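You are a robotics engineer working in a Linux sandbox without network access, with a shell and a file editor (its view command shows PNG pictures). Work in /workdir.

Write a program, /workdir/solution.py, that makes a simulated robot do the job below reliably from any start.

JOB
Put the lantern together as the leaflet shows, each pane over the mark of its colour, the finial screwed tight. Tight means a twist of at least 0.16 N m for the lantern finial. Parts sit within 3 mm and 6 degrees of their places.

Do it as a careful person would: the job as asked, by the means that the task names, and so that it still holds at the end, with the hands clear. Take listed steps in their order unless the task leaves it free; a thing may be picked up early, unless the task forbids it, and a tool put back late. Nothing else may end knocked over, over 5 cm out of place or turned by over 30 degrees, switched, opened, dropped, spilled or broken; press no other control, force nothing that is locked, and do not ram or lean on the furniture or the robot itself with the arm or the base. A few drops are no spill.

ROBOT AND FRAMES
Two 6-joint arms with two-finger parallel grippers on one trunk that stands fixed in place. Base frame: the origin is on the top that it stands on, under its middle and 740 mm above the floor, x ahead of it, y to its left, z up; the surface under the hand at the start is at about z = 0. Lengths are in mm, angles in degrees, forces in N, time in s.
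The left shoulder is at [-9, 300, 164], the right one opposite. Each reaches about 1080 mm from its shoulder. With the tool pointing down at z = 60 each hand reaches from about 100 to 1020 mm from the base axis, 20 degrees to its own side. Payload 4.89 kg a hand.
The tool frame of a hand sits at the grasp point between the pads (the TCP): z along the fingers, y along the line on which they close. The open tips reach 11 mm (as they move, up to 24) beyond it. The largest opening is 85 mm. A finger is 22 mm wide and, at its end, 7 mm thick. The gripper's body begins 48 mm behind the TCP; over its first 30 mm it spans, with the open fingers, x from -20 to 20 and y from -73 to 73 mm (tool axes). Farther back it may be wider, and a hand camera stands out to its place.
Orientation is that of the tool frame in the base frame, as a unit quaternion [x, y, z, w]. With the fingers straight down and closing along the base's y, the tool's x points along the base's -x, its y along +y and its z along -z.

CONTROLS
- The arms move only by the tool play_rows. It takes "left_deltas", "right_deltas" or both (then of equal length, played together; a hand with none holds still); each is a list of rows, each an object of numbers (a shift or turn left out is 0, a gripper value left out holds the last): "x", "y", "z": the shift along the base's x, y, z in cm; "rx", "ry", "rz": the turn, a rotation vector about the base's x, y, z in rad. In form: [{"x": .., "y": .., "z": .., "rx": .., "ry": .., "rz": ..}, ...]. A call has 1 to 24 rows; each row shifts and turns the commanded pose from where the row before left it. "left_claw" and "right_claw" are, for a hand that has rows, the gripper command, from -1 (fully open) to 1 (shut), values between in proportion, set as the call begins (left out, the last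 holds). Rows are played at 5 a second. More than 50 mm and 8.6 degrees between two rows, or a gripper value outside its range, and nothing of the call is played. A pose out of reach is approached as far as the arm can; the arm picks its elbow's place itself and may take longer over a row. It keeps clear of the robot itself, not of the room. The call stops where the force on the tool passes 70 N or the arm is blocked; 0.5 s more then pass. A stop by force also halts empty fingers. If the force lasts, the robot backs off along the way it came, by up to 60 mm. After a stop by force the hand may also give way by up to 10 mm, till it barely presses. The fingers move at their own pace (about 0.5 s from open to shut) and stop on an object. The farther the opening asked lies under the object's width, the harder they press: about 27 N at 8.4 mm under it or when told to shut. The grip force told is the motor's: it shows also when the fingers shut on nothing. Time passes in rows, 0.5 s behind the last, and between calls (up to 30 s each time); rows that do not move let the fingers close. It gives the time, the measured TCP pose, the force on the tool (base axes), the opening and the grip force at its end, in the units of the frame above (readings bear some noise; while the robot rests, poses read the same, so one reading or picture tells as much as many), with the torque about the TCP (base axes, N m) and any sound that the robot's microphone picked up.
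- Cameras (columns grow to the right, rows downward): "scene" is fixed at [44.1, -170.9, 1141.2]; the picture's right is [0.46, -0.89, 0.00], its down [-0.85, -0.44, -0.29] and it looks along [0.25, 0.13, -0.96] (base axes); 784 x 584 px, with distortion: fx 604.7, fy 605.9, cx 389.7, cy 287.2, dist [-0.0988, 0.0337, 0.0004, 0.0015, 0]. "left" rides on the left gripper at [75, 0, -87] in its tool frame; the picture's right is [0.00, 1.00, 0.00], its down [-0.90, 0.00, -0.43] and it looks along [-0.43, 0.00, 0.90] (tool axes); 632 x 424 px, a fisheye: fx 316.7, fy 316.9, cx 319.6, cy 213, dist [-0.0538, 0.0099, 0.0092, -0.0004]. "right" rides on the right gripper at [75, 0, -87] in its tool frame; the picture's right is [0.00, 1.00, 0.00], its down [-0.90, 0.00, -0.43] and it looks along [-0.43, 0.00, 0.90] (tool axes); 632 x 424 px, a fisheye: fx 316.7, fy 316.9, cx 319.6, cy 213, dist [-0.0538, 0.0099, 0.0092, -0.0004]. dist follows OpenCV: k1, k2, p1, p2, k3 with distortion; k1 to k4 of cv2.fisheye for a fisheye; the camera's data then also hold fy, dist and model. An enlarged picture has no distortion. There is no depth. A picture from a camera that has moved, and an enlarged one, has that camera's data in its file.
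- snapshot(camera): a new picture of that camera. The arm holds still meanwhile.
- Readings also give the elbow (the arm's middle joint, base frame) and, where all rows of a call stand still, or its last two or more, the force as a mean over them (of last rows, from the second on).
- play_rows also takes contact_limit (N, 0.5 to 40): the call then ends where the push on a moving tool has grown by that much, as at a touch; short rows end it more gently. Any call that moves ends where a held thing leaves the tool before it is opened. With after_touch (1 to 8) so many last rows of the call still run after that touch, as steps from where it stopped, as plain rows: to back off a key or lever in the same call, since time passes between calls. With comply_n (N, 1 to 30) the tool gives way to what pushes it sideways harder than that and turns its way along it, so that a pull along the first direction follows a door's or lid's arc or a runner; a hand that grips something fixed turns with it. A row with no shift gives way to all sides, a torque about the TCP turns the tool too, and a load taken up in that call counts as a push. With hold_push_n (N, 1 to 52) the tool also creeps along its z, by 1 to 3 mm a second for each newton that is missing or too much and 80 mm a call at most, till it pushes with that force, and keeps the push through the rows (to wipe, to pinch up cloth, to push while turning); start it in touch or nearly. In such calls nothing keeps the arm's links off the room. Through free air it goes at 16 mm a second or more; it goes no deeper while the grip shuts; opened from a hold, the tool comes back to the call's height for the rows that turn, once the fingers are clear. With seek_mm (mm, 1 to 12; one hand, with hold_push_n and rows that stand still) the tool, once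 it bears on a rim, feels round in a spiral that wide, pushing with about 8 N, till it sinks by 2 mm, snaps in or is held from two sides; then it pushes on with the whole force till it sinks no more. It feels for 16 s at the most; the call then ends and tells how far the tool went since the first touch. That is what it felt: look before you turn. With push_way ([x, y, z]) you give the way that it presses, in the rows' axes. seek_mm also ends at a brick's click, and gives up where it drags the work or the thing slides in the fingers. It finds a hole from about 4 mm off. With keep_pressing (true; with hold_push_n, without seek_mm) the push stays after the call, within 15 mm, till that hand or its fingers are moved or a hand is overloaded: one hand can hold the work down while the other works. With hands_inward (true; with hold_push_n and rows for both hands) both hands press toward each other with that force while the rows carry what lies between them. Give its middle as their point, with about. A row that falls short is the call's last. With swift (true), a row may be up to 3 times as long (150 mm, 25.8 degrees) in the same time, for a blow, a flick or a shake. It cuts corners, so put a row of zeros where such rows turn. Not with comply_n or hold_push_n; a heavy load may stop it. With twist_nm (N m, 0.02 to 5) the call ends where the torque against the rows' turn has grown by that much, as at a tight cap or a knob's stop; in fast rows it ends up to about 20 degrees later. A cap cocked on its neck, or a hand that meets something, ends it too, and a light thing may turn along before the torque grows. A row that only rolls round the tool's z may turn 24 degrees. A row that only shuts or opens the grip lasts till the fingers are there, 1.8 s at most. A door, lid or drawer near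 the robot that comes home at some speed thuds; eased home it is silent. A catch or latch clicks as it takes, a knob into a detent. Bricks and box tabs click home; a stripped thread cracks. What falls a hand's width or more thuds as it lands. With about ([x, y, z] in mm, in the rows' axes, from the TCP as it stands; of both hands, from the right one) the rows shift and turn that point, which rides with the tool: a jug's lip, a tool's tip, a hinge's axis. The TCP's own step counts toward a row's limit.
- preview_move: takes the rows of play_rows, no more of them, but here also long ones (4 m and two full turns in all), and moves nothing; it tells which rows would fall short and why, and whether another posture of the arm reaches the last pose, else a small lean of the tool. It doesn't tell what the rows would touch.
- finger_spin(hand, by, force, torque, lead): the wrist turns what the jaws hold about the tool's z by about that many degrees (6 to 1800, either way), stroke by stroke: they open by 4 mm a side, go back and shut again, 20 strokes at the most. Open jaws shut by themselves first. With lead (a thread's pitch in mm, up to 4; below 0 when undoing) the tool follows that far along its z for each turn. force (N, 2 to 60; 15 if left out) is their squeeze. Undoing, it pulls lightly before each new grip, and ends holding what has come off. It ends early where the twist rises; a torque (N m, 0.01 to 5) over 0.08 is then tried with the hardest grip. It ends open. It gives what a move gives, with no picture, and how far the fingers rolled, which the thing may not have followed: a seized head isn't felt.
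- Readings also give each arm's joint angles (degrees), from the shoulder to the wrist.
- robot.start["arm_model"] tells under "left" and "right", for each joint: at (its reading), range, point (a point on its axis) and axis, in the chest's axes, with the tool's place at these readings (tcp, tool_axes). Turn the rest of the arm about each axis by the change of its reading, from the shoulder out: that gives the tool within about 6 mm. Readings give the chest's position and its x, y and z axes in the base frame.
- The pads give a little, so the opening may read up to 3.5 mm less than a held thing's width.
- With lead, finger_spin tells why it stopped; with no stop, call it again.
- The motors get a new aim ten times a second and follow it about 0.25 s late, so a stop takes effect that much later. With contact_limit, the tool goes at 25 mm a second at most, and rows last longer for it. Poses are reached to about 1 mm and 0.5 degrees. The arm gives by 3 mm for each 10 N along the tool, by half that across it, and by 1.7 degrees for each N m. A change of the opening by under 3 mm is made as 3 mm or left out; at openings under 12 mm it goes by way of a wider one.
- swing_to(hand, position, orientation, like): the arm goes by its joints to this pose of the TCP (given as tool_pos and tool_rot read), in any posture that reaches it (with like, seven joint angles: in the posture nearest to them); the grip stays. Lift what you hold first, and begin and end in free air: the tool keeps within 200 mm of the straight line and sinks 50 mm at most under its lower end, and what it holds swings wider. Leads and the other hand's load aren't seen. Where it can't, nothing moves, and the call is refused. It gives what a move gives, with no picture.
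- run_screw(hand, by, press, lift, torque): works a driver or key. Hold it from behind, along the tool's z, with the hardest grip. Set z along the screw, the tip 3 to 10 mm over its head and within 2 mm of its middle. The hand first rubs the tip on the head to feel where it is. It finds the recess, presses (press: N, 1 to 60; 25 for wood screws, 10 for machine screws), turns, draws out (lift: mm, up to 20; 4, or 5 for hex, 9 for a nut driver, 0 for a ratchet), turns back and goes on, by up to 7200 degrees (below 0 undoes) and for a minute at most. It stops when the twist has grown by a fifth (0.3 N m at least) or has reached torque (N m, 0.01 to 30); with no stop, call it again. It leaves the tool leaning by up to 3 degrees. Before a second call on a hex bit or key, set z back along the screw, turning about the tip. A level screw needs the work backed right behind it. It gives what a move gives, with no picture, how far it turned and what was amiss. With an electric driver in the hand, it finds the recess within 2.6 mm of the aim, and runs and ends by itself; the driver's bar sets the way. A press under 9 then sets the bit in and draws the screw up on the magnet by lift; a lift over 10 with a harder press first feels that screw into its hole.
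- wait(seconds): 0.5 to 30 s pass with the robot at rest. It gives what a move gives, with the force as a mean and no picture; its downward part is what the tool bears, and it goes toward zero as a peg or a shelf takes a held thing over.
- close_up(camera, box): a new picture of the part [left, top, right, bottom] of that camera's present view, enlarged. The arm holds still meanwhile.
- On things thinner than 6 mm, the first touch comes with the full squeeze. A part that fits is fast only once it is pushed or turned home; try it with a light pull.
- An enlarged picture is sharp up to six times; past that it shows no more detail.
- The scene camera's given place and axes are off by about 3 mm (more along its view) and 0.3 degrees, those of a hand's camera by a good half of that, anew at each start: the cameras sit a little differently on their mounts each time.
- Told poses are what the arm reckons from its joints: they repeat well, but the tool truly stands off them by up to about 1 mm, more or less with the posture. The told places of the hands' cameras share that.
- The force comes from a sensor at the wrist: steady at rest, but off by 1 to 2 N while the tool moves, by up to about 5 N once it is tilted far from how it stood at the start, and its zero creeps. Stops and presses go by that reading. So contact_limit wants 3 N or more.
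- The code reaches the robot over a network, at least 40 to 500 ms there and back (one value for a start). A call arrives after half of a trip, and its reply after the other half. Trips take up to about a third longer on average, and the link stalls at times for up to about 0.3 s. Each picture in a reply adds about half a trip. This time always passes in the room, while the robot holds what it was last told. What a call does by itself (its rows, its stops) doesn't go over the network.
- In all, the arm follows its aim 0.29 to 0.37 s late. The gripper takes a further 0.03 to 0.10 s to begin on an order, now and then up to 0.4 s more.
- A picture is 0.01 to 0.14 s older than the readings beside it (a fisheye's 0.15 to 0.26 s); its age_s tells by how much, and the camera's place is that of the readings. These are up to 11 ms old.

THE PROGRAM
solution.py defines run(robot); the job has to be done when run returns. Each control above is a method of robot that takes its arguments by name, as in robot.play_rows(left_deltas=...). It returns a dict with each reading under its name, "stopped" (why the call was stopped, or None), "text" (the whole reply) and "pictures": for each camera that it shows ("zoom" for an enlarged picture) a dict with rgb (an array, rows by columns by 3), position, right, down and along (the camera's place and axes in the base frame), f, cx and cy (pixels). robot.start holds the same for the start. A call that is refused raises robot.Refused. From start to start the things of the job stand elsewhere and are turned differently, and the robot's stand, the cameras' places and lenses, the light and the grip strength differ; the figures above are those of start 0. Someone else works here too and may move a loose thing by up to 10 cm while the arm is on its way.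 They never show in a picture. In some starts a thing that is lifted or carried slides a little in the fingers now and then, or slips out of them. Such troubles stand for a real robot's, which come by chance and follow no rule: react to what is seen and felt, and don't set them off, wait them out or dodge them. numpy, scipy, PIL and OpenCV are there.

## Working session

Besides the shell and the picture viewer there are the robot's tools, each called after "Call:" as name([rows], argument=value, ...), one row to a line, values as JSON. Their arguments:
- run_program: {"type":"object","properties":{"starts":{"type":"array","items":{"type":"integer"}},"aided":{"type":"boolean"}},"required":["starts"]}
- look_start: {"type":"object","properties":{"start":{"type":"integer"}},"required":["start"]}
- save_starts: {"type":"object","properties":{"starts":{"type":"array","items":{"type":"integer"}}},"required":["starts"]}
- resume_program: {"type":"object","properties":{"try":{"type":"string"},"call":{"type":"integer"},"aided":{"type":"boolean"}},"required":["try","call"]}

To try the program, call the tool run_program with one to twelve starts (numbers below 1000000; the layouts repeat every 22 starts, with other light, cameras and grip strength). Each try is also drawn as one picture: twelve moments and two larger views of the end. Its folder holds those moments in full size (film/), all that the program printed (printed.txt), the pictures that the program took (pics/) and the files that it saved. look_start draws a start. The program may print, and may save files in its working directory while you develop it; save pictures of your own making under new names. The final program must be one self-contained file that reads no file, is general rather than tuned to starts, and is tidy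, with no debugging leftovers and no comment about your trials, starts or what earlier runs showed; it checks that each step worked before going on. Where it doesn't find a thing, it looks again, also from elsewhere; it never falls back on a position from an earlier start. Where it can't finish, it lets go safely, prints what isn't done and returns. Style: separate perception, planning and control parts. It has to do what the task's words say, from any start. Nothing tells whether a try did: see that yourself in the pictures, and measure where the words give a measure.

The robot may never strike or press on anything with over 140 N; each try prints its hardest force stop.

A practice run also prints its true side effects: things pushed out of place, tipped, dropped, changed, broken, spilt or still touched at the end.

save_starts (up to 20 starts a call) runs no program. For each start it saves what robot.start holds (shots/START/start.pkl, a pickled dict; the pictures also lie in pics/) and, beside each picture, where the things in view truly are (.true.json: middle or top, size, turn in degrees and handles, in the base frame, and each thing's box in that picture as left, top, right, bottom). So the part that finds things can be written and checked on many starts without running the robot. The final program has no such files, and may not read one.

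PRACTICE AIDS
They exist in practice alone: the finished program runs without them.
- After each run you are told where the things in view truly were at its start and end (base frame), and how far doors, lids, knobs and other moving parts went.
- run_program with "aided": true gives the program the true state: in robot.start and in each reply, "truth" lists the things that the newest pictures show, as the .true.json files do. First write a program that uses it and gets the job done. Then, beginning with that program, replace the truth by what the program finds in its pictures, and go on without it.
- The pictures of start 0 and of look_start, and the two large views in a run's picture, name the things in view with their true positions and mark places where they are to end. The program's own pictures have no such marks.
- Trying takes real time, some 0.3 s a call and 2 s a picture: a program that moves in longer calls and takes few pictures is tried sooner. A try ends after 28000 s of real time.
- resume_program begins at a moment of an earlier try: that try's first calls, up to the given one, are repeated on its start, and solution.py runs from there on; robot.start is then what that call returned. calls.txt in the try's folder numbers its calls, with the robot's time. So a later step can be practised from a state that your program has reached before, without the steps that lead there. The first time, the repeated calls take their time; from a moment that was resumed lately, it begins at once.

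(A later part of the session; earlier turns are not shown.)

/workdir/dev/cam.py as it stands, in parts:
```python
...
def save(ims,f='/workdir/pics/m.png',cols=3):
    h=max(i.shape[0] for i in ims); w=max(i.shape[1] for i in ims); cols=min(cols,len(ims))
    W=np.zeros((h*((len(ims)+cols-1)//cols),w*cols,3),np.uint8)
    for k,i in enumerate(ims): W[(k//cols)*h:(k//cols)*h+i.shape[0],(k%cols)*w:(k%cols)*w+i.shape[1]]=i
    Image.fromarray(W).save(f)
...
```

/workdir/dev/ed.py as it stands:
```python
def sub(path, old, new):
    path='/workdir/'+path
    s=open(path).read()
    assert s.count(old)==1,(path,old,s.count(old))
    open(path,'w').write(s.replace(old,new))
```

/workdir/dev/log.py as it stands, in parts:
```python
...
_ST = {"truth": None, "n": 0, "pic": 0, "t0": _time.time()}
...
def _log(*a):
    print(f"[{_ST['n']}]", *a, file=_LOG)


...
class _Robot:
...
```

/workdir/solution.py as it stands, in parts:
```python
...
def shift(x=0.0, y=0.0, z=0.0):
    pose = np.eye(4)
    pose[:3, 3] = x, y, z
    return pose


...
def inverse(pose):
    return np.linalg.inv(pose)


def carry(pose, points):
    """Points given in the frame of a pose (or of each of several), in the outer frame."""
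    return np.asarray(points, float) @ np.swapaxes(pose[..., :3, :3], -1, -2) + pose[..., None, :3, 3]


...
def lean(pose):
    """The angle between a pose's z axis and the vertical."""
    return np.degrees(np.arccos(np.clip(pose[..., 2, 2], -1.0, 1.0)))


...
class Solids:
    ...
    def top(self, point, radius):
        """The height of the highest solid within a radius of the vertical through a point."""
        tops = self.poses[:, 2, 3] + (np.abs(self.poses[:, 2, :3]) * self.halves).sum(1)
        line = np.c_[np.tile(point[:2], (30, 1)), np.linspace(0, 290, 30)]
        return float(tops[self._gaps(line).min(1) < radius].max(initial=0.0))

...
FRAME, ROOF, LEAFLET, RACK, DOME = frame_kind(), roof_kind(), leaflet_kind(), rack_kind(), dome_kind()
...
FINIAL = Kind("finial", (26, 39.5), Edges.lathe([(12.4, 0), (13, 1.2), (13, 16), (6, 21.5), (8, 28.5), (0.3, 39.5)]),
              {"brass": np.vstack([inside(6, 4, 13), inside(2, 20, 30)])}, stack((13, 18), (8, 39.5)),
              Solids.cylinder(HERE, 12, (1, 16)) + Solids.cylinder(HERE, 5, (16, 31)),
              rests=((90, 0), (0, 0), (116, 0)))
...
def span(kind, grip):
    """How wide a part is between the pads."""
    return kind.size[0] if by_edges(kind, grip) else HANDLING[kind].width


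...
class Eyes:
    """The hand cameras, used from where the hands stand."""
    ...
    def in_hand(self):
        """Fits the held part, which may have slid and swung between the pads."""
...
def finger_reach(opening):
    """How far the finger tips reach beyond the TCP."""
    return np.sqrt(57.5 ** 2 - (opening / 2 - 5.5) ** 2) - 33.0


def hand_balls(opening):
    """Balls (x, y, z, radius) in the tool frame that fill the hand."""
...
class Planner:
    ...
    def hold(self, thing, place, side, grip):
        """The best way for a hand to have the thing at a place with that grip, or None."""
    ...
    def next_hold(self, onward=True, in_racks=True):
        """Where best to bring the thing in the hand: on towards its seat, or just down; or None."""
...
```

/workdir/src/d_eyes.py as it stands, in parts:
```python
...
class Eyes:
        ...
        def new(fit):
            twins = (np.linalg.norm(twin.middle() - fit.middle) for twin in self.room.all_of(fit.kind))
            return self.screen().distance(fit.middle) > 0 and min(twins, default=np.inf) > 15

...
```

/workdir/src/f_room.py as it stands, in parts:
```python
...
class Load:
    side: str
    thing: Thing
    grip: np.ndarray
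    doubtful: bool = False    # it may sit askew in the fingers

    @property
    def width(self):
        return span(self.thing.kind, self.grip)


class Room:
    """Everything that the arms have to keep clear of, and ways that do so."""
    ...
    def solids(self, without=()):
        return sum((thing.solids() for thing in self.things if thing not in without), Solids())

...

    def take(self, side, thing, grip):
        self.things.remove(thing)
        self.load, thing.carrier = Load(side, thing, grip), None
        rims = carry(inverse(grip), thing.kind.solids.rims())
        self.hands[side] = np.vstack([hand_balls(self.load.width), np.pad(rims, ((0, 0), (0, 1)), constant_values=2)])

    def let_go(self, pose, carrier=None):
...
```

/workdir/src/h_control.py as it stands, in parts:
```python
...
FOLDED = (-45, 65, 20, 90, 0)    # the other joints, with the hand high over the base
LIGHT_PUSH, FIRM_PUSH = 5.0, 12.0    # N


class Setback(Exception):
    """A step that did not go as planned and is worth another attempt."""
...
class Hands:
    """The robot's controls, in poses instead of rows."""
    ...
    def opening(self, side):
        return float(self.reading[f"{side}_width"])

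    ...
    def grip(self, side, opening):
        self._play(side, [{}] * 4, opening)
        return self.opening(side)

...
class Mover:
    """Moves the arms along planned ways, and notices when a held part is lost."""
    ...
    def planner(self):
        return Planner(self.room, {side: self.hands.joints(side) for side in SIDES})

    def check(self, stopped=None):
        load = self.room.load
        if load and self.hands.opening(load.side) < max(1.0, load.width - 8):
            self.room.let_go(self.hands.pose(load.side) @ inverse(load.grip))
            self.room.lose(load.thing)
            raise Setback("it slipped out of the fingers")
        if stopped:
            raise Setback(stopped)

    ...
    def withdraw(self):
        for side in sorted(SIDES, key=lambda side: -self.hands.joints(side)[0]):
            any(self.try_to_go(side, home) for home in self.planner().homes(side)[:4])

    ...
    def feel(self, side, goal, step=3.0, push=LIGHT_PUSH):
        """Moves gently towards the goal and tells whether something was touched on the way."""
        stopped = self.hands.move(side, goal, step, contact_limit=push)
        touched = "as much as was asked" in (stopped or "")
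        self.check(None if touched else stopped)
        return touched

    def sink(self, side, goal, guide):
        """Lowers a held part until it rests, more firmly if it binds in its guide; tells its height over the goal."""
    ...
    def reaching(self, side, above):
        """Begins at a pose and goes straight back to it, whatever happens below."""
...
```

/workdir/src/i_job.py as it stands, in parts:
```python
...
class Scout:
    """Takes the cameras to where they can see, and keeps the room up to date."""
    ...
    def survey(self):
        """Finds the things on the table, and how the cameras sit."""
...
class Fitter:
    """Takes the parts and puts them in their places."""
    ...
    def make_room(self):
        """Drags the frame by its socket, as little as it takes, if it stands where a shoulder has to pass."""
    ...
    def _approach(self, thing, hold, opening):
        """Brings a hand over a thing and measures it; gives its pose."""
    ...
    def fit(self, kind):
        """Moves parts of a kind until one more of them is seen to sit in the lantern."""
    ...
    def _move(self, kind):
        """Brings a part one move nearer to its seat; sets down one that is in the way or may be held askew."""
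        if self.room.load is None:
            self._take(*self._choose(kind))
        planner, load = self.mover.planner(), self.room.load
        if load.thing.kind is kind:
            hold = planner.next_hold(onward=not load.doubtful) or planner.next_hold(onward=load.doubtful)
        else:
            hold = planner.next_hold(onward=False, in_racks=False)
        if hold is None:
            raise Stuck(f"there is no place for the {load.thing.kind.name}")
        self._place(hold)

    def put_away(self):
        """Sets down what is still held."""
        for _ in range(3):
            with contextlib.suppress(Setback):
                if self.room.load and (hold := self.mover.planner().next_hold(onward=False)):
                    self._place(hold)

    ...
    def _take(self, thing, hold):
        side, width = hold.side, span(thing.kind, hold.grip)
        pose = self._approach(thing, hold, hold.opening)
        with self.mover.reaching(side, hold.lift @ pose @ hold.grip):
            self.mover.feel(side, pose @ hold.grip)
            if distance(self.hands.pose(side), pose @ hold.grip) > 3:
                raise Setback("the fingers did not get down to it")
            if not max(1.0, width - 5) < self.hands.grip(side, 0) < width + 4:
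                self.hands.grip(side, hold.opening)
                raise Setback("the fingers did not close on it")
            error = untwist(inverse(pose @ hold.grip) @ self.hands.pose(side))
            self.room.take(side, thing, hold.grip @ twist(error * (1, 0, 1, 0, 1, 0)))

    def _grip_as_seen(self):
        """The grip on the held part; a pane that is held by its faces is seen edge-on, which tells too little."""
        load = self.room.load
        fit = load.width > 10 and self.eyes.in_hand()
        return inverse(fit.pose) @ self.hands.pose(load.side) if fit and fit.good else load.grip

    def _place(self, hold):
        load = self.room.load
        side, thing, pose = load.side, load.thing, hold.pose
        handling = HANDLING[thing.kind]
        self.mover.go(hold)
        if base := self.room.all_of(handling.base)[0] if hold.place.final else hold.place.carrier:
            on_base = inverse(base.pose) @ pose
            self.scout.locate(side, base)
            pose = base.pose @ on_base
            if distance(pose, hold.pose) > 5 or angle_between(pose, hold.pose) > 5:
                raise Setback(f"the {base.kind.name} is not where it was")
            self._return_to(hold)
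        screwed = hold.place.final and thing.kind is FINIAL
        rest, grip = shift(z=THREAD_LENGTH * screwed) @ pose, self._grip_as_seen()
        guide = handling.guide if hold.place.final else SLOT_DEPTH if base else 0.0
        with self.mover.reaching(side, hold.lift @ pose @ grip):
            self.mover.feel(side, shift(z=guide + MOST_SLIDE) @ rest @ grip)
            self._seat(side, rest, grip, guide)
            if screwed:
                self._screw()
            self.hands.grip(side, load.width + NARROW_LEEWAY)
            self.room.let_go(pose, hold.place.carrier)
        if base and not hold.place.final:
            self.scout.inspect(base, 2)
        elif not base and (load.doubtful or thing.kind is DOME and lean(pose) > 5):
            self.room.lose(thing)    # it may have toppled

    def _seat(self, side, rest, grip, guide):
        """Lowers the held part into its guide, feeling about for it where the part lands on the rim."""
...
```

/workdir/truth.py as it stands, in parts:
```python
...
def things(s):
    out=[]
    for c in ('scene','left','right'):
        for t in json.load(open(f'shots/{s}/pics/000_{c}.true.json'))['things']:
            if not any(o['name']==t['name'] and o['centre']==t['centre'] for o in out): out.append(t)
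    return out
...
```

```bash
cd /workdir && cat src/d_eyes.py; sed -n 350,380p runs/043_start1022/calls.txt | cut -c1-260; cat dev/log.py
```

```text
# ============================================================================ perception: finding and measuring

class Eyes:
    """The hand cameras, used from where the hands stand."""

    def __init__(self, robot, hands, room):
        self.robot, self.hands, self.room = robot, hands, room
        self.lenses = robot.start["pictures"]
        self.mounts = {side: inverse(hands.pose(side)) @ Camera(self.lenses[side]).pose for side in SIDES}
        self.corrections = {}    # from where a camera is told to be to where it is
        self.greys = {}

    def _view(self, side, picture):
        balls = [np.column_stack(arm.balls(self.hands.joints(name), hand_outline(self.hands.opening(name))))
                 for name, arm in self.room.arms.items()]
        return View(side, picture, self.corrections.get(side), self.greys[side], np.vstack(balls))

    def wide(self, side):
        picture = self.robot.snapshot(camera=side)["pictures"][side]
        if side not in self.greys:
            self.greys[side] = table_grey(picture)
        return self._view(side, picture)

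    def close(self, side, point, size):
        """An enlarged view that spans the size (mm) about a point."""
        camera = Camera(self.lenses[side])
        camera.pose = self.hands.pose(side) @ self.mounts[side]
        sharpest = 53 * max(unit(point - camera.eye) @ camera.pose[:3, 2], 0.5)
        half = np.clip(size / 2 * camera.scale(point), sharpest, 200)
        centre = np.clip(camera.project(point), half, camera.size - 1 - half)
        box = [int(edge) for edge in (*(centre - half), *(centre + half))]
        return self._view(side, self.robot.close_up(camera=side, box=box)["pictures"]["zoom"])

    def screen(self, without=()):
        """What may stand in front of a thing."""
        screen, load = self.room.obstacles(without), self.room.load
        return screen + load.thing.kind.solids.at(self.hands.pose(load.side) @ inverse(load.grip)) if load else screen

    @staticmethod
    def _clearest(views, kind, screen, fallen=False):
        found = [(clearness, view, point) for view in views for clearness, point in hints(view, kind, screen, fallen)]
        return [(view, point) for _, view, point in sorted(found, key=lambda hint: -hint[0])[:3]]

    def discover(self, views, kind, pose, without=()):
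        """A sure fit of a kind that rests as in the pose where no other thing is known, from wide views; or None."""
        screen, patch = self.screen(without), PATCHES[kind]
        for view, point in self._clearest(views, kind, screen):
            if kind is not LEAFLET:
                view = self.close(view.side, point, max(kind.size) + 2 * patch.radius)
            fit = search(view, kind, shift(*point[:2]) @ kind.stances([pose]), patch.radius, screen)
            if fit.support > patch.support and min(fit.paint, fit.share) > 0.5 and screen.distance(fit.middle) > 5:
                return fit
        return None

    def _best_new(self, fits):
        """The best of the fits that lie in plain sight and apart from the known things, or None."""
        def new(fit):
            twins = (np.linalg.norm(twin.middle() - fit.middle) for twin in self.room.all_of(fit.kind))
            return self.screen().distance(fit.middle) > 0 and min(twins, default=np.inf) > 15

        sure = [fit for fit in fits if fit.good and fit.share > 0.5 and new(fit)]
        return max(sure, key=lambda fit: fit.merit, default=None)

    def glimpse(self, views, kind):
        """A first fit of a fallen part, from wide views; or None."""
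        screen, radius = self.screen(), PATCHES[kind].radius
        size = max(kind.size) + 2 * radius
        return self._best_new(search_fallen([self.close(view.side, point, size)], kind, point, radius, screen)
                              for view, point in self._clearest(views, kind, screen, fallen=True))

    def study(self, views, kind, point):
        """A sure fit of a fallen part near a point, from close views from several sides; or None."""
        orders = [views[k:] + views[:k] for k in range(len(views))]
        return self._best_new(search_fallen(order, kind, point, 16, self.screen()) for order in orders)

    def measure(self, side, thing, radius=12.0):
        """Fits a known thing anew, whichever way it has turned."""
        kind, (x, y, _), screen = thing.kind, thing.middle(), self.screen([thing])
        view = self.close(side, thing.middle(), 1.2 * max(kind.size) + 2 * radius)
        fit = refine([view], kind, thing.pose, shift(*thing.middle()), (3, 3, 0.3, 0, 0, 3), screen)
        if fit.support > 0.85:
            return replace(fit, paint=1.0)    # the edges tell that it has stayed, even if glare hides its colours
        toppled = [kind.resting(pitch, spin) for pitch, spin in kind.rests
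                   if abs(pitch - lean(thing.pose)) > 10 and not thing.fitted]
        moved = search(view, kind, shift(x, y) @ kind.stances([thing.pose, *toppled]), radius, screen)
        return fit if fit.good and fit.support > moved.support - 0.1 * (lean(thing.pose) > 8) else moved

    def read_rack(self, view, rack):
        """Notes which pane stands in each slot that the view shows."""
        for slot in rack.pose @ RACK_SLOTS:
            pane = self.room.pane_in(slot)
            fit = read_slot(view, slot, self.screen([pane]))
            if fit.support > 0.55 and fit.paint > 0.2:
                if pane is None:
                    self.room.things.append(pane := Thing(fit.kind, slot, rack))
                pane.votes[fit.kind] += fit.paint * fit.share
                pane.kind = pane.votes.most_common(1)[0][0]
                face_on, along = abs(unit(view.eye - pane.middle()) @ slot[:3, 1]), (inverse(slot) @ fit.pose)[0, 3]
                if fit.share > 0.5 and face_on > 0.12 and distance(slot @ shift(along), pane.pose) > 1.5:
                    pane.pose = slot @ shift(along)
            elif pane and fit.share > 0.5:
                self.room.things.remove(pane)

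    def in_hand(self):
        """Fits the held part, which may have slid and swung between the pads."""
        load = self.room.load
        kind, tool = load.thing.kind, self.hands.pose(load.side)
        pose, pinch = tool @ inverse(load.grip), tool @ shift(z=finger_reach(load.width) - 10)
        view = self.close(load.side, kind.middle(pose), 1.6 * max(kind.size) + 20)
        swing = 0.3 if kind is DOME else 3.0    # a ball's swing does not show
        spreads = (1.5, 0.7, 4, 0.7, swing, 3 if kind is ROOF else 1)    # the roof's round neck may roll
        guesses = [pinch @ turn("y", swung * swing) @ inverse(pinch) @ shift(z=-slid) @ pose
                   for slid in range(-3, 22, 3) for swung in (0, -1.7, 1.7)]
        fits = [refine([view], kind, guess, pinch, spreads, Solids(), 2) for guess in guesses]
        return max(fits, key=lambda fit: fit.support - 0.02 * angle_between(fit.pose, pose))

    def confirm(self, side, thing):
        """Fits a part where it should be in the lantern."""
        view = self.close(side, thing.middle(), 1.3 * max(thing.kind.size) + 10)
        spreads = (1.5, 1.5, 2, 1.5, 1.5, 2)
        return refine([view], thing.kind, thing.pose, shift(*thing.middle()), spreads, self.screen([thing]), 2.5)
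350 1027.1 s play_rows
351 1032.1 s play_rows
352 1037.0 s play_rows
353 1041.9 s play_rows
354 1046.8 s play_rows
355 1051.6 s play_rows
356 1053.5 s play_rows
357 1056.3 s play_rows
358 1056.6 s close_up
359 1061.5 s play_rows
360 1064.7 s play_rows
361 1070.0 s play_rows
362 1070.3 s close_up
363 1072.3 s play_rows
364 1076.8 s play_rows
365 1081.2 s play_rows
366 1085.7 s play_rows
367 1087.7 s play_rows
368 1089.2 s play_rows
369 1091.9 s play_rows
370 1092.2 s snapshot
371 1092.7 s close_up
372 1103.9 s play_rows
373 1107.8 s play_rows
374 1108.1 s snapshot
375 1108.7 s close_up
376 1117.5 s play_rows
377 1117.8 s snapshot
378 1118.3 s close_up
379 1129.0 s play_rows
380 1132.8 s play_rows


# ---- development logging (not part of the final program)
import time as _time
_LOG = open("log.txt", "w", buffering=1)
_ST = {"truth": None, "n": 0, "pic": 0, "t0": _time.time()}
_NAMES = {"cup": "candle cup", "rack": "pane holder", "leaflet": "leaflet"}


def _log(*a):
    print(f"[{_ST['n']}]", *a, file=_LOG)


def _r(v, n=1):
    return np.round(np.asarray(v, float), n).tolist()


def _true(kind, point):
    name = _NAMES.get(kind.name, "lantern " + kind.name.split()[-1])
    c = [t for t in _ST["truth"] or [] if t["name"] == name]
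    return min(c, key=lambda t: np.linalg.norm(np.array(t["centre"]) - point), default=None)


def _fit(f):
    if f is None:
        return "None"
    m = f.kind.middle(f.pose)
    s = f"{f.kind.name} {_r(m)} yaw{heading(f.pose, 2 if 45 < lean(f.pose) < 135 else 0):.1f} lean{lean(f.pose):.1f} s{f.support:.2f} p{f.paint:.2f} v{f.share:.2f} m{f.merit:.0f} {'GOOD' if f.good else 'bad'} pic{getattr(f.view, 'n', '')}"
    t = _true(f.kind, m)
    if t:
        c = carry(f.pose, [(0, 0, {"candle": 35.5}.get(f.kind.name, f.kind.size[1] / 2))])[0]
        s += f" err{_r(c - t['centre'])} T(yaw{t['yaw']:.0f} tilt{t['tilt']})"
    return s


class _Robot:
    def __init__(self, robot):
        self._robot, self.start, self.Refused = robot, robot.start, robot.Refused

    def __getattr__(self, name):
        def call(**k):
            out = getattr(self._robot, name)(**k)
            _ST["n"] += 1
            _ST["truth"] = out.get("truth") or _ST["truth"]
            if out.get("stopped") and "as much as was asked" not in out["stopped"] or out.get("sound"):
                _log("  STOP", name, out.get("stopped"), out.get("sound"))
            return out
        return call


def _wrap(owner, name, after):
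    inner = owner[name] if isinstance(owner, dict) else getattr(owner, name)

    def outer(*a, **k):
        try:
            out = inner(*a, **k)
        except Exception as e:
            _log(f"  !{name} {type(e).__name__} {e}")
            if not isinstance(e, (Setback, Stuck)):
                import traceback
                _log(traceback.format_exc())
            raise
        text = after(out, *a, **k)
        if text:
            _log(text)
        return out
    owner.__setitem__(name, outer) if isinstance(owner, dict) else setattr(owner, name, outer)


import pickle as _pickle
_DUMP = open("dump.pkl", "wb")


def _dump(**k):
    _pickle.dump(dict(n=_ST["n"], truth=_ST["truth"], **k), _DUMP)
    _DUMP.flush()


def _tag(view, eyes, side, picture):
    view.n = _ST["n"]
    load = eyes.room.load
    _dump(side=side, pose=view.pose.copy(), grey=eyes.greys[side], balls=view.balls, tool=eyes.hands.pose(side),
          things=[(t.kind.name, t.pose.copy(), t.fitted) for t in eyes.room.things], opening=eyes.hands.opening(side),
          load=load and (load.side, load.thing.kind.name, load.grip, eyes.hands.pose(load.side)))


def _hand(out, eyes):
    load = eyes.room.load
    d = untwist(inverse(eyes.hands.pose(load.side) @ inverse(load.grip)) @ out.pose)
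    return f"  in_hand d{_r(d)} " + _fit(out)


_wrap(Eyes, "_view", _tag)
_wrap(globals(), "search", lambda f, *a, **k: "  search " + _fit(f))
_wrap(globals(), "search_fallen", lambda f, v, *a, **k: f"  fallen{len(v)} " + _fit(f))
_wrap(globals(), "read_slot", lambda f, *a, **k: "    slot " + _fit(f))
_wrap(globals(), "calibration", lambda o, *a: f"calibration {_r(untwist(o[0]), 2)} {_r(o[1][:3, 3])}")
_wrap(Eyes, "in_hand", _hand)
_wrap(Eyes, "confirm", lambda f, e, s, t: f"  confirm d{_r(f.kind.middle(f.pose) - t.middle())} " + _fit(f))
_wrap(Mover, "try_to_go", lambda o, m, side, goal, *a, **k: None if o else f"  NO WAY {side} {_r(goal, 0)} from {_r(m.hands.joints(side), 0)} other {_r(m.hands.joints(other(side)), 0)}")
_wrap(Mover, "feel", lambda o, m, side, goal, *a: f"    feel {side} touched={o} off{_r(m.hands.pose(side)[:3, 3] - goal[:3, 3])} F{m.hands.reading[side + '_force']}")
_wrap(Mover, "sink", lambda o, m, side, goal, *a: f"  sink h{o:.1f} {m.room.load.thing.kind.name}")
_wrap(Eyes, "measure", lambda f, *a, **k: "  measure " + _fit(f))
_wrap(Mover, "slide", lambda o, m, side, goal, *a: f"  slide off{_r(m.hands.pose(side)[:3, 3] - goal[:3, 3])} {angle_between(m.hands.pose(side), goal):.2f}" if distance(m.hands.pose(side), goal) > 0.45 else None)
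_wrap(Hands, "grip", lambda o, h, side, w: f"  grip {w} -> {o}")
_wrap(Hands, "spin", lambda o, h, side, *a: f"  spin {o} z{h.pose(side)[2, 3]} rolled {h.reading.get('fingers rolled')} T{h.reading[side + '_ft_torque']} {h.reading['stopped']}")
_wrap(Planner, "first_move", lambda o, *a: f"PICK {o[0].kind.name} {o[1].side} at {_r(o[0].middle(), 0)} tilt{180 - lean(o[1].grip):.0f}{'E' if by_edges(o[0].kind, o[1].grip) else ''} cost{o[1].cost:.0f} q{_r(o[1].postures[0], 0)} t={_time.time() - _ST['t0']:.0f}" if o else "PICK none")
_wrap(Planner, "clearing_move", lambda o, *a: f"CLEAR {o[0].kind.name} {o[1].side} at {_r(o[0].middle(), 0)} tilt{180 - lean(o[1].grip):.0f}{'E' if by_edges(o[0].kind, o[1].grip) else ''} cost{o[1].cost:.0f}" if o else "CLEAR none")
_wrap(Planner, "next_hold", lambda o, *a, **k: f"PUT final={o.place.final} {_r(o.pose[:3, 3], 0)} lean{lean(o.pose):.0f} cost{o.cost:.0f} q{_r(o.postures[0], 0)}" if o else "PUT none")
_wrap(Planner, "_first_drag", lambda o, p, t, *a: f"DRAG {t.kind.name} {o[0].side} {_r(t.middle(), 0)} by {_r(o[1][:2, 3], 0)} tilt{180 - lean(o[0].pose @ o[0].grip):.0f}" if o else "DRAG none")
_wrap(Mover, "wipe", lambda o, m, side, goal: f"  wipe off{_r(m.hands.pose(side)[:3, 3] - goal[:3, 3])} F{m.hands.reading[side + '_force']}")
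_wrap(Mover, "withdraw", lambda *a: None)
for _name in ("_choose", "_take", "_place", "fit", "put_away", "make_room"):
    _wrap(Fitter, _name, lambda *a: None)
_wrap(Scout, "survey", lambda o, s: "SURVEY " + "; ".join(f"{t.kind.name} {_r(t.middle()[:2], 0)}" for t in s.room.things))
_plain_run = run


def run(robot):
    _plain_run(_Robot(robot))
    _log(f"END t={_time.time() - _ST['t0']:.0f}")
```

```bash
cd /workdir && ls runs/043_start1022/ runs/043_start1022/pics | tr '\n' ' ' | cut -c1-200; echo; ls runs/043_start1022/pics/*.png | sed -n '1,400p' | awk -F/ '{print $NF}' | awk -F_ '$1>=400 && $1<=450' | tr '\n' ' '; cat runs/043_start1022/printed.txt; tail -3 runs/043_start1022/calls.txt; cat src/e_arm.py
```

```text
runs/043_start1022/: calls.txt film film.png pics printed.txt solution.py  runs/043_start1022/pics: 000_left.json 000_left.png 000_right.json 000_right.png 000_scene.json 000_scene.png 006_left.json 0

402_zoom.png 413_zoom.png 417_zoom.png 426_left.png 427_zoom.png 430_left.png 431_zoom.png 433_left.png 434_zoom.png 438_left.png 439_zoom.png 440_zoom.png 442_left.png 443_zoom.png 446_left.png 447_zoom.png 449_left.png 450_zoom.png yellow pane: it slipped out of the fingers
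yellow pane: it slipped out of the fingers
roof: it slipped out of the fingers
Stopped: Stuck('a roof is not to be found'). Not fitted: roof, dome, finial.
443 1379.2 s play_rows
444 1380.9 s play_rows
445 1382.5 s play_rows


# ============================================================================ planning: the arms

FINGERS_DOWN = np.diag([-1.0, 1.0, -1.0, 1.0])
FULL_OPENING = 85.0
HAND_CAMERA = (75.0, 0.0, -87.0)


def finger_reach(opening):
    """How far the finger tips reach beyond the TCP."""
    return np.sqrt(57.5 ** 2 - (opening / 2 - 5.5) ** 2) - 33.0


def hand_balls(opening):
    """Balls (x, y, z, radius) in the tool frame that fill the hand."""
    tip, pad = finger_reach(opening), opening / 2
    balls = [(0, 0, z, 42) for z in (-285, -242, -200, -160)]
    balls += [(0, 0, -122, 39), (83, 0, -101, 22), (55, 0, -118, 12), (-42, 0, -103, 27), (0, 0, -70, 24)]
    for side in (-1, 1):
        balls += [(x, side * (pad + 3.5), tip - 4, 4) for x in (-7, 7)]
        balls += [(x, side * (pad + 6), tip - z, 7) for x in (-4.5, 4.5) for z in (13, 24, 35)]
        balls += [(0, side * (pad + 16), tip - 50, 16), (0, side * (pad / 2 + 35), -58, 16), (0, side * 55, -80, 17)]
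    return np.array(balls, float)


def hand_outline(opening):
    """Balls that cover the whole hand in the pictures of its camera."""
    links = [(x, side * y, z, radius) for side in (-1, 1) for x, y, z, radius in (
        (6, opening / 2 + 12, finger_reach(opening) - 49, 17), (8, opening / 4 + 42, -64, 13),
        (8, opening / 4 + 12, -56, 17), (8, 20, -73, 20))]
    return np.vstack([hand_balls(opening), links])


class Arm:
    """Closed-form kinematics of one arm, elbow up, and the balls that fill its links."""

    UPPER, FORE, OFFSET, WRIST, TOOL = 425.0, 392.0, 134.0, 100.0, 242.0

    def __init__(self, model, chest):
        self.base = np.array(model["point"][0]) + chest
        self.side = np.sign(self.base[1])
        self.limits = np.delete(np.array(model["range"]), 2, axis=0)

    def _plane(self, first_joint):
        bearing = np.radians(-self.side * first_joint)
        ahead = np.stack([np.cos(bearing), np.sin(bearing), 0 * bearing], -1)
        return ahead, self.side * np.cross(ahead, UP)

    def joints(self, poses):
        """The joint angles for tool poses; NaN where a pose is out of reach."""
        tool_x, tool_z = poses[..., :3, 0], poses[..., :3, 2]
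        wrist = poses[..., :3, 3] - self.TOOL * tool_z - self.base
        with np.errstate(invalid="ignore"):
            out = np.sqrt(wrist[..., 0] ** 2 + wrist[..., 1] ** 2 - self.OFFSET ** 2)
            pan = -self.side * np.arctan2(wrist[..., 1], wrist[..., 0]) - np.arctan2(self.OFFSET, out)
            ahead, inward = self._plane(np.degrees(pan))
            link = unit(self.side * np.cross(inward, tool_z))
            link_out, link_up = (link * ahead).sum(-1), link[..., 2]
            r, z = out - self.WRIST * link_out, wrist[..., 2] - self.WRIST * link_up
            elbow = np.arccos((r * r + z * z - self.UPPER ** 2 - self.FORE ** 2) / (2 * self.UPPER * self.FORE))
            lift = np.arctan2(r, z) - np.arctan2(self.FORE * np.sin(elbow), self.UPPER + self.FORE * np.cos(elbow))
            pitch = lift + elbow + np.arctan2(link_up, link_out)
            swing = np.arccos(np.clip((tool_z * inward).sum(-1), -1.0, 1.0))
            roll = np.arctan2(self.side * (tool_x * np.cross(tool_z, link)).sum(-1), -(tool_x * link).sum(-1))
        middle = self.limits.mean(1)
        return wrap(np.degrees(np.stack([pan, lift, elbow, pitch, swing, roll], -1)) - middle) + middle

    def _chain(self, joints):
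        ahead, inward = self._plane(joints[..., 0])
        _, lift, elbow, pitch, swing, roll = np.moveaxis(np.radians(joints), -1, 0)[..., None]
        upper = self.UPPER * (np.sin(lift) * ahead + np.cos(lift) * UP)
        fore = self.FORE * (np.sin(lift + elbow) * ahead + np.cos(lift + elbow) * UP)
        link = np.cos(pitch - lift - elbow) * ahead + np.sin(pitch - lift - elbow) * UP
        tool_z = np.cos(swing) * inward + np.sin(swing) * self.side * np.cross(link, inward)
        tool_x = -np.cos(roll) * link + np.sin(roll) * self.side * np.cross(tool_z, link)
        poses = np.zeros(joints.shape[:-1] + (4, 4))
        poses[..., :3, :3] = np.stack([tool_x, np.cross(tool_z, tool_x), tool_z], -1)
        poses[..., :3, 3] = self.base + upper + fore + self.OFFSET * inward + self.WRIST * link + self.TOOL * tool_z
        poses[..., 3, 3] = 1.0
        return poses, np.stack([upper, fore, inward, link], -2)

    def poses(self, joints):
        return self._chain(joints)[0]

    def posture(self, pan, out, height):
        """Fingers down, that far out and high, with the first joint at pan and the last at zero."""
        joints = self.joints(shift(self.base[0] + out, self.base[1] - self.side * self.OFFSET, height) @ FINGERS_DOWN)
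        return np.r_[pan, joints[1:]]

    @staticmethod
    def strain(joints):
        """How near the elbow and the wrist are to the ends of their ranges."""
        return ((joints[..., [2, 4, 5]] - (84, 90, 0)) ** 2 / np.square((72, 68, 171))) ** 3 @ np.ones(3)

    # Shares of the upper arm and forearm, mm inward, mm along the wrist link, radius, berth given to things.
    LINK_BALLS = np.array(
        [(0, 0, w, 0, r, 0) for w, r in ((0, 60), (45, 60), (90, 62), (134, 86), (158, 62))]
        + [(s, 0, 138, 0, 54, 25) for s in np.linspace(0.15, 0.88, 7)]
        + [(1, 0, w, 0, 60, 25) for w in (0, 60, 120, 182)]
        + [(1, s, 7, 0, 42, 32) for s in np.linspace(0.15, 1, 7)]
        + [(1, 1, w, 0, 43, 12) for w in (-10, 35, 80)]
        + [(1, 1, 134, a, 43, 12) for a in (-15, 40)], float)

    def balls(self, joints, hand):
        """Centres and radii of the balls of the links, then of the given balls of the hand."""
        poses, vectors = self._chain(joints)
        centres = np.concatenate([self.base + self.LINK_BALLS[:, :4] @ vectors, carry(poses, hand[:, :3])], -2)
        return centres, np.r_[self.LINK_BALLS[:, 4], hand[:, 3]]
```

```bash
cd /workdir && python3 -c "
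from PIL import Image
n=['413_zoom','417_zoom','426_left','427_zoom']
ims=[Image.open(f'runs/043_start1022/pics/{k}.png').convert('RGB').resize((632,474)) for k in n]
W=Image.new('RGB',(1264,948))
for i,m in enumerate(ims): W.paste(m,((i%2)*632,(i//2)*474))
W.save('/tmp/m1.png')
"; cat dev/exp12.py | head -60
```

```text
# ---- experiment: lay blocking panes aside first, drag the finial with a strongly tilted hand, then do the job
def run(robot):
    robot = _Robot(robot)
    hands, room = Hands(robot), Room(robot.start)
    mover = Mover(hands, room)
    eyes = Eyes(robot, hands, room)
    scout = Scout(eyes, mover, room)
    fitter = Fitter(scout, mover, room)
    scout.survey()
    fitter.make_room()
    plain_first, plain_drag, plain_part = Planner.first_move, Planner._first_drag, Planner.part_drag
    count = [0]

    def first_move(self, things):
        if things and things[0].kind is CUP and count[0] < 3 and self.clearing_move([]):
            return None
        return plain_first(self, things)

    plain_take, plain_clear = Fitter._take, Planner.clearing_move

    def take(self, thing, hold):
        plain_take(self, thing, hold)
        count[0] += 1

    Planner.first_move, Fitter._take = first_move, take
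    Planner.clearing_move = lambda self, things: plain_clear(self, [])
    Planner.part_drag = lambda self, thing: None if thing.kind is CUP else plain_part(self, thing)
    for kind in STEPS:
        try:
            if kind in (FINIAL, DOME):
                Planner._first_drag = lambda self, thing, height, tilts, drags: plain_drag(self, thing, height, (45, -45), drags)
                with contextlib.suppress(Setback):
                    scout.find(kind)
                    fitter._free(kind)
                Planner._first_drag = plain_drag
            fitter.fit(kind)
            _log(f"DONE {kind.name}")
        except Stuck as e:
            _log(f"FAILED {kind.name} {e}")
            print(f"FAILED {kind.name} {e}")
            fitter.put_away()
    mover.withdraw()
    _log(f"END t={_time.time() - _ST['t0']:.0f}")
```

View /tmp/m1.png

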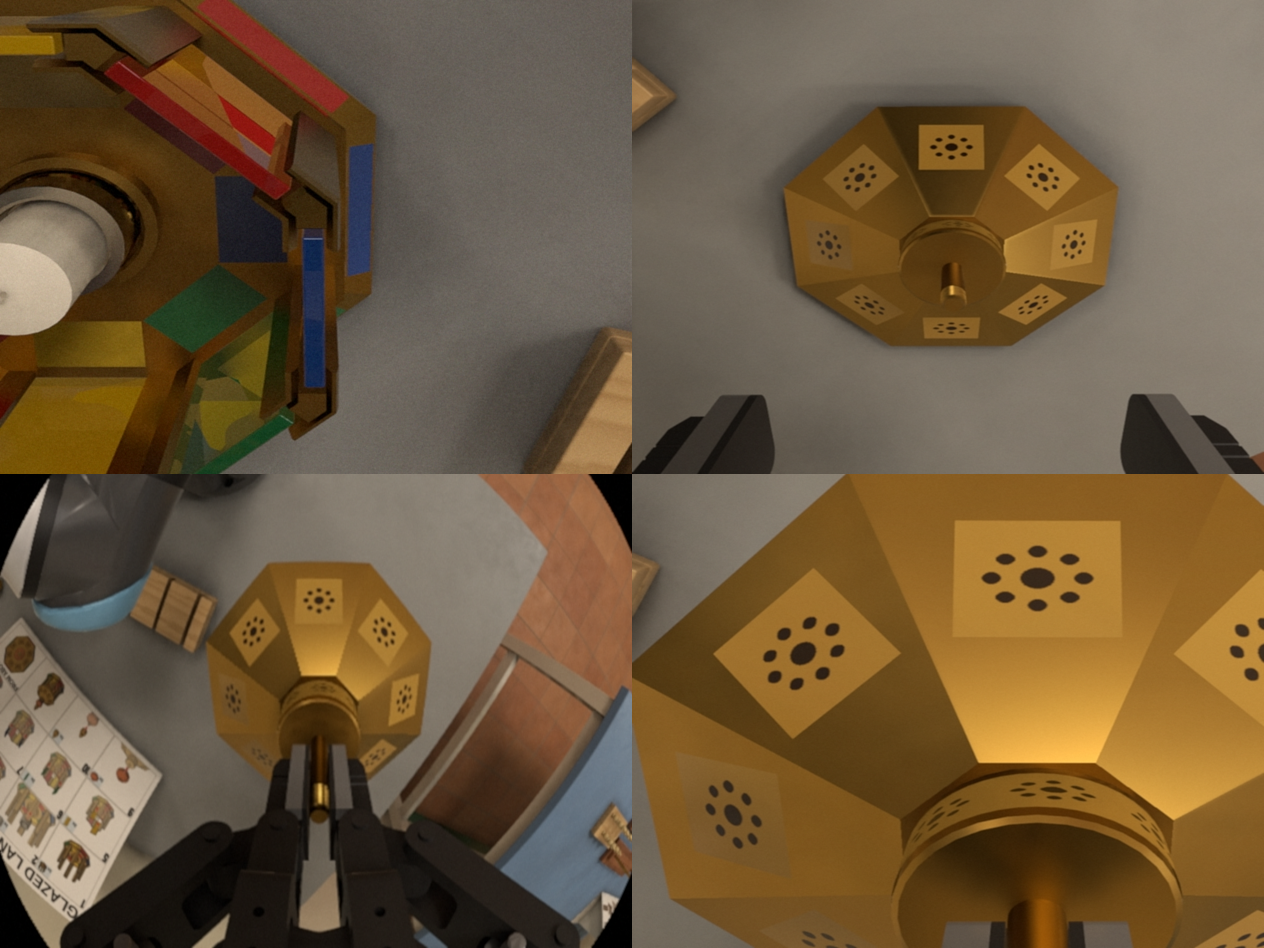

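```bash
cd /workdir && rm -rf src_043 && cp -r src src_043 && python3 - <<'EOF'
exec(open('/workdir/dev/ed.py').read())
sub('src/f_room.py', '''    grip: np.ndarray
    doubtful: bool = False    # it may sit askew in the fingers

    @property
    def width(self):
        return span(self.thing.kind, self.grip)
''', '''    grip: np.ndarray
    width: float
    doubtful: bool = False    # it may sit askew in the fingers
    slack: float = 0.0    # it may hang that much higher than the grip tells
''')
sub('src/f_room.py', '''    def take(self, side, thing, grip):
        self.things.remove(thing)
        self.load, thing.carrier = Load(side, thing, grip), None
        rims = carry(inverse(grip), thing.kind.solids.rims())
        self.hands[side] = np.vstack([hand_balls(self.load.width), np.pad(rims, ((0, 0), (0, 1)), constant_values=2)])
''', '''    def _bear(self, load):
        self.load = load
        rims = np.pad(load.rims(), ((0, 0), (0, 1)), constant_values=2)
        self.hands[load.side] = np.vstack([hand_balls(load.width), rims])

    def take(self, side, thing, grip):
        self.things.remove(thing)
        thing.carrier = None
        self._bear(Load(side, thing, grip, span(thing.kind, grip)))

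    def catch(self, width):
        """Notes that the load has slid until the fingers caught it where it is thinner: at worst, by its very top."""
        load = self.load
        slid = finger_reach(width) - load.rims()[:, 2].min()
        self._bear(Load(load.side, load.thing, load.grip @ shift(z=-slid), width, True, load.slack + slid))
''')
sub('src/f_room.py', '''    slack: float = 0.0    # it may hang that much higher than the grip tells
''', '''    slack: float = 0.0    # it may hang that much higher than the grip tells

    def rims(self):
        return carry(inverse(self.grip), self.thing.kind.solids.rims())
''')
sub('src/h_control.py', '''        if load and self.hands.opening(load.side) < max(1.0, load.width - 8):
            self.room.let_go''', '''        if load and self.hands.opening(load.side) < max(EMPTY_OPENING, load.width - 8):
            if (opening := self.hands.grip(load.side, 0)) > EMPTY_OPENING:
                self.room.catch(opening)
                raise Setback("it slid down in the fingers")
            self.room.let_go''')
sub('src/h_control.py', '''LIGHT_PUSH, FIRM_PUSH = 5.0, 12.0    # N
''', '''LIGHT_PUSH, FIRM_PUSH = 5.0, 12.0    # N
EMPTY_OPENING = 1.0    # the most that shut fingers read with nothing between them
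''')
sub('src/i_job.py', '''max(1.0, width - 5)''', '''max(EMPTY_OPENING, width - 5)''')
sub('src/i_job.py', '''        if load.thing.kind is kind:
''', '''        if load.thing.kind is kind and not load.slack:
''')
sub('src/i_job.py', '''            self._seat(side, rest, grip, guide)
            if screwed:''', '''            if load.slack:
                self.mover.sink(side, shift(z=-load.slack) @ rest @ grip, guide)
            else:
                self._seat(side, rest, grip, guide)
            if screwed:''')
sub('src/i_job.py', '''                if self.room.load and (hold := self.mover.planner().next_hold(onward=False)):
                    self._place(hold)''', '''                load = self.room.load
                if load and (hold := self.mover.planner().next_hold(onward=False, in_racks=not load.slack)):
                    self._place(hold)''')
sub('src/i_job.py', '''        fit = load.width > 10 and self.eyes.in_hand()''', '''        fit = load.width > 10 and not load.slack and self.eyes.in_hand()''')
EOF
cat > dev/exp13.py <<'EOF'


# ---- experiment: roof, dome and finial are once taken too high, as if they had slid down to a thinner place
def run(robot):
    robot = _Robot(robot)
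    hands, room = Hands(robot), Room(robot.start)
    mover = Mover(hands, room)
    eyes = Eyes(robot, hands, room)
    scout = Scout(eyes, mover, room)
    fitter = Fitter(scout, mover, room)
    scout.survey()
    fitter.make_room()
    plain_take = Fitter._take
    rng = np.random.default_rng(int(abs(robot.start["left_tool_pos"][0]) * 10))
    todo = {ROOF: rng.uniform(22, 55), FINIAL: rng.uniform(16, 22), DOME: rng.uniform(19, 22)}

    def take(self, thing, hold):
        if thing.kind not in todo or lean(thing.pose) > 10:
            return plain_take(self, thing, hold)
        side = hold.side
        pose = self._approach(thing, hold, hold.opening)
        up = todo.pop(thing.kind)
        _log(f"HIGH {thing.kind.name} by {up:.0f}")
        with self.mover.reaching(side, hold.lift @ pose @ hold.grip):
            self.mover.feel(side, shift(z=up) @ pose @ hold.grip)
            self.hands.grip(side, 0)
            self.room.take(side, thing, hold.grip)

    Fitter._take = take
    for kind in (ROOF, DOME, FINIAL):
        try:
            fitter.fit(kind)
            _log(f"DONE {kind.name}")
        except Stuck as e:
            _log(f"FAILED {kind.name} {e}")
            print(f"FAILED {kind.name} {e}")
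            fitter.put_away()
    mover.withdraw()
    _log(f"END t={_time.time() - _ST['t0']:.0f}")
EOF
./build.sh dev/log.py && python3 -c "import ast;ast.parse(open('solution.py').read())" && awk 'length>120' src/*.py
```

```text
(no output)
```

Call:
run_program(starts=[1022], aided=true)

```text
start 1022: the program ran to its end; ended at 3110 s after 743 calls; force stops 0; side effects: ln dome on the floor; picture: runs/044_start1022/film.png
truly, at the start (base frame, mm): lantern frame middle [218.0, 208.0, 58.0], turned 55.0 degrees; lantern pane middle [224.0, -7.0, 58.0], turned -6.0 degrees; lantern pane middle [275.0, 401.0, 58.0], turned 0.0 degrees; lantern roof middle [200.0, 649.0, 61.0], turned 7.0 degrees; lantern pane middle [275.0, 353.0, 58.0], turned 0.0 degrees; lantern pane middle [229.0, 40.0, 58.0], turned -6.0 degrees; lantern candle middle [510.0, -313.0, 36.0], turned 9.0 degrees; lantern pane middle [275.0, 449.0, 58.0], turned 0.0 degrees; lantern pane middle [219.0, -55.0, 58.0], turned -6.0 degrees; lantern pane middle [275.0, 497.0, 58.0], turned 0.0 degrees; candle cup middle [499.0, -39.0, 15.0], turned 178.0 degrees; lantern dome middle [417.0, -226.0, 17.0], turned -39.0 degrees; lantern pane middle [215.0, -103.0, 58.0], turned -6.0 degrees; lantern finial middle [412.0, 8.0, 13.0], turned -43.0 degrees; pane holder middle [275.0, 425.0, 14.0], turned -90.0 degrees; leaflet middle [578.0, 296.0, 133.0], turned -104.0 degrees
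truly, at the end (base frame, mm): lantern frame middle [236.0, 178.0, 58.0], turned 61.0 degrees; lantern pane middle [290.0, 149.0, 70.0], turned 61.0 degrees; lantern pane middle [219.0, 238.0, 70.0], turned -164.0 degrees; lantern roof middle [237.0, 178.0, 168.0], turned -74.0 degrees; lantern pane middle [181.0, 208.0, 70.0], turned 61.0 degrees; lantern pane middle [266.0, 232.0, 70.0], turned -29.0 degrees; lantern pane middle [254.0, 118.0, 70.0], turned 16.0 degrees; lantern pane middle [176.0, 161.0, 70.0], turned -74.0 degrees; lantern dome middle [-292.0, 285.0, -723.0], turned 138.0 degrees; lantern pane middle [206.0, 125.0, 70.0], turned -29.0 degrees; lantern finial middle [412.0, 8.0, 13.0], turned -43.0 degrees; leaflet middle [578.0, 296.0, 133.0], turned -104.0 degrees; pane holder middle [275.0, 425.0, 14.0], turned -90.0 degrees
dome: it slipped out of the fingers
dome: it cannot be taken where it is
dome: it cannot be taken where it is
dome: it cannot be taken where it is
dome: it cannot be taken where it is
dome: it cannot be taken where it is
dome: it cannot be taken where it is
dome: it cannot be taken where it is
dome: it cannot be taken where it is
dome: it cannot be taken where it is
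dome: it cannot be taken where it is
dome: it cannot be taken where it is
dome: it cannot be taken where it is
dome: it cannot be taken where it is
dome: it cannot be taken where it is
dome: it cannot be taken where it is
dome: it cannot be taken where it is
dome: it cannot be taken where it is
dome: it cannot be taken where it is
dome: it cannot be taken where it is
dome: it cannot be taken where it is
dome: it cannot be taken where it is
dome: it cannot be taken where it is
dome: it cannot be taken where it is
dome: it cannot be taken where it is
dome: it cannot be taken where it is
dome: it cannot be taken where it is
dome: it cannot be taken where it is
dome: it cannot be taken where it is
dome: it cannot be taken where it is
Stopped: Stuck('the dome could not be fitted'). Not fitted: dome, finial.
```

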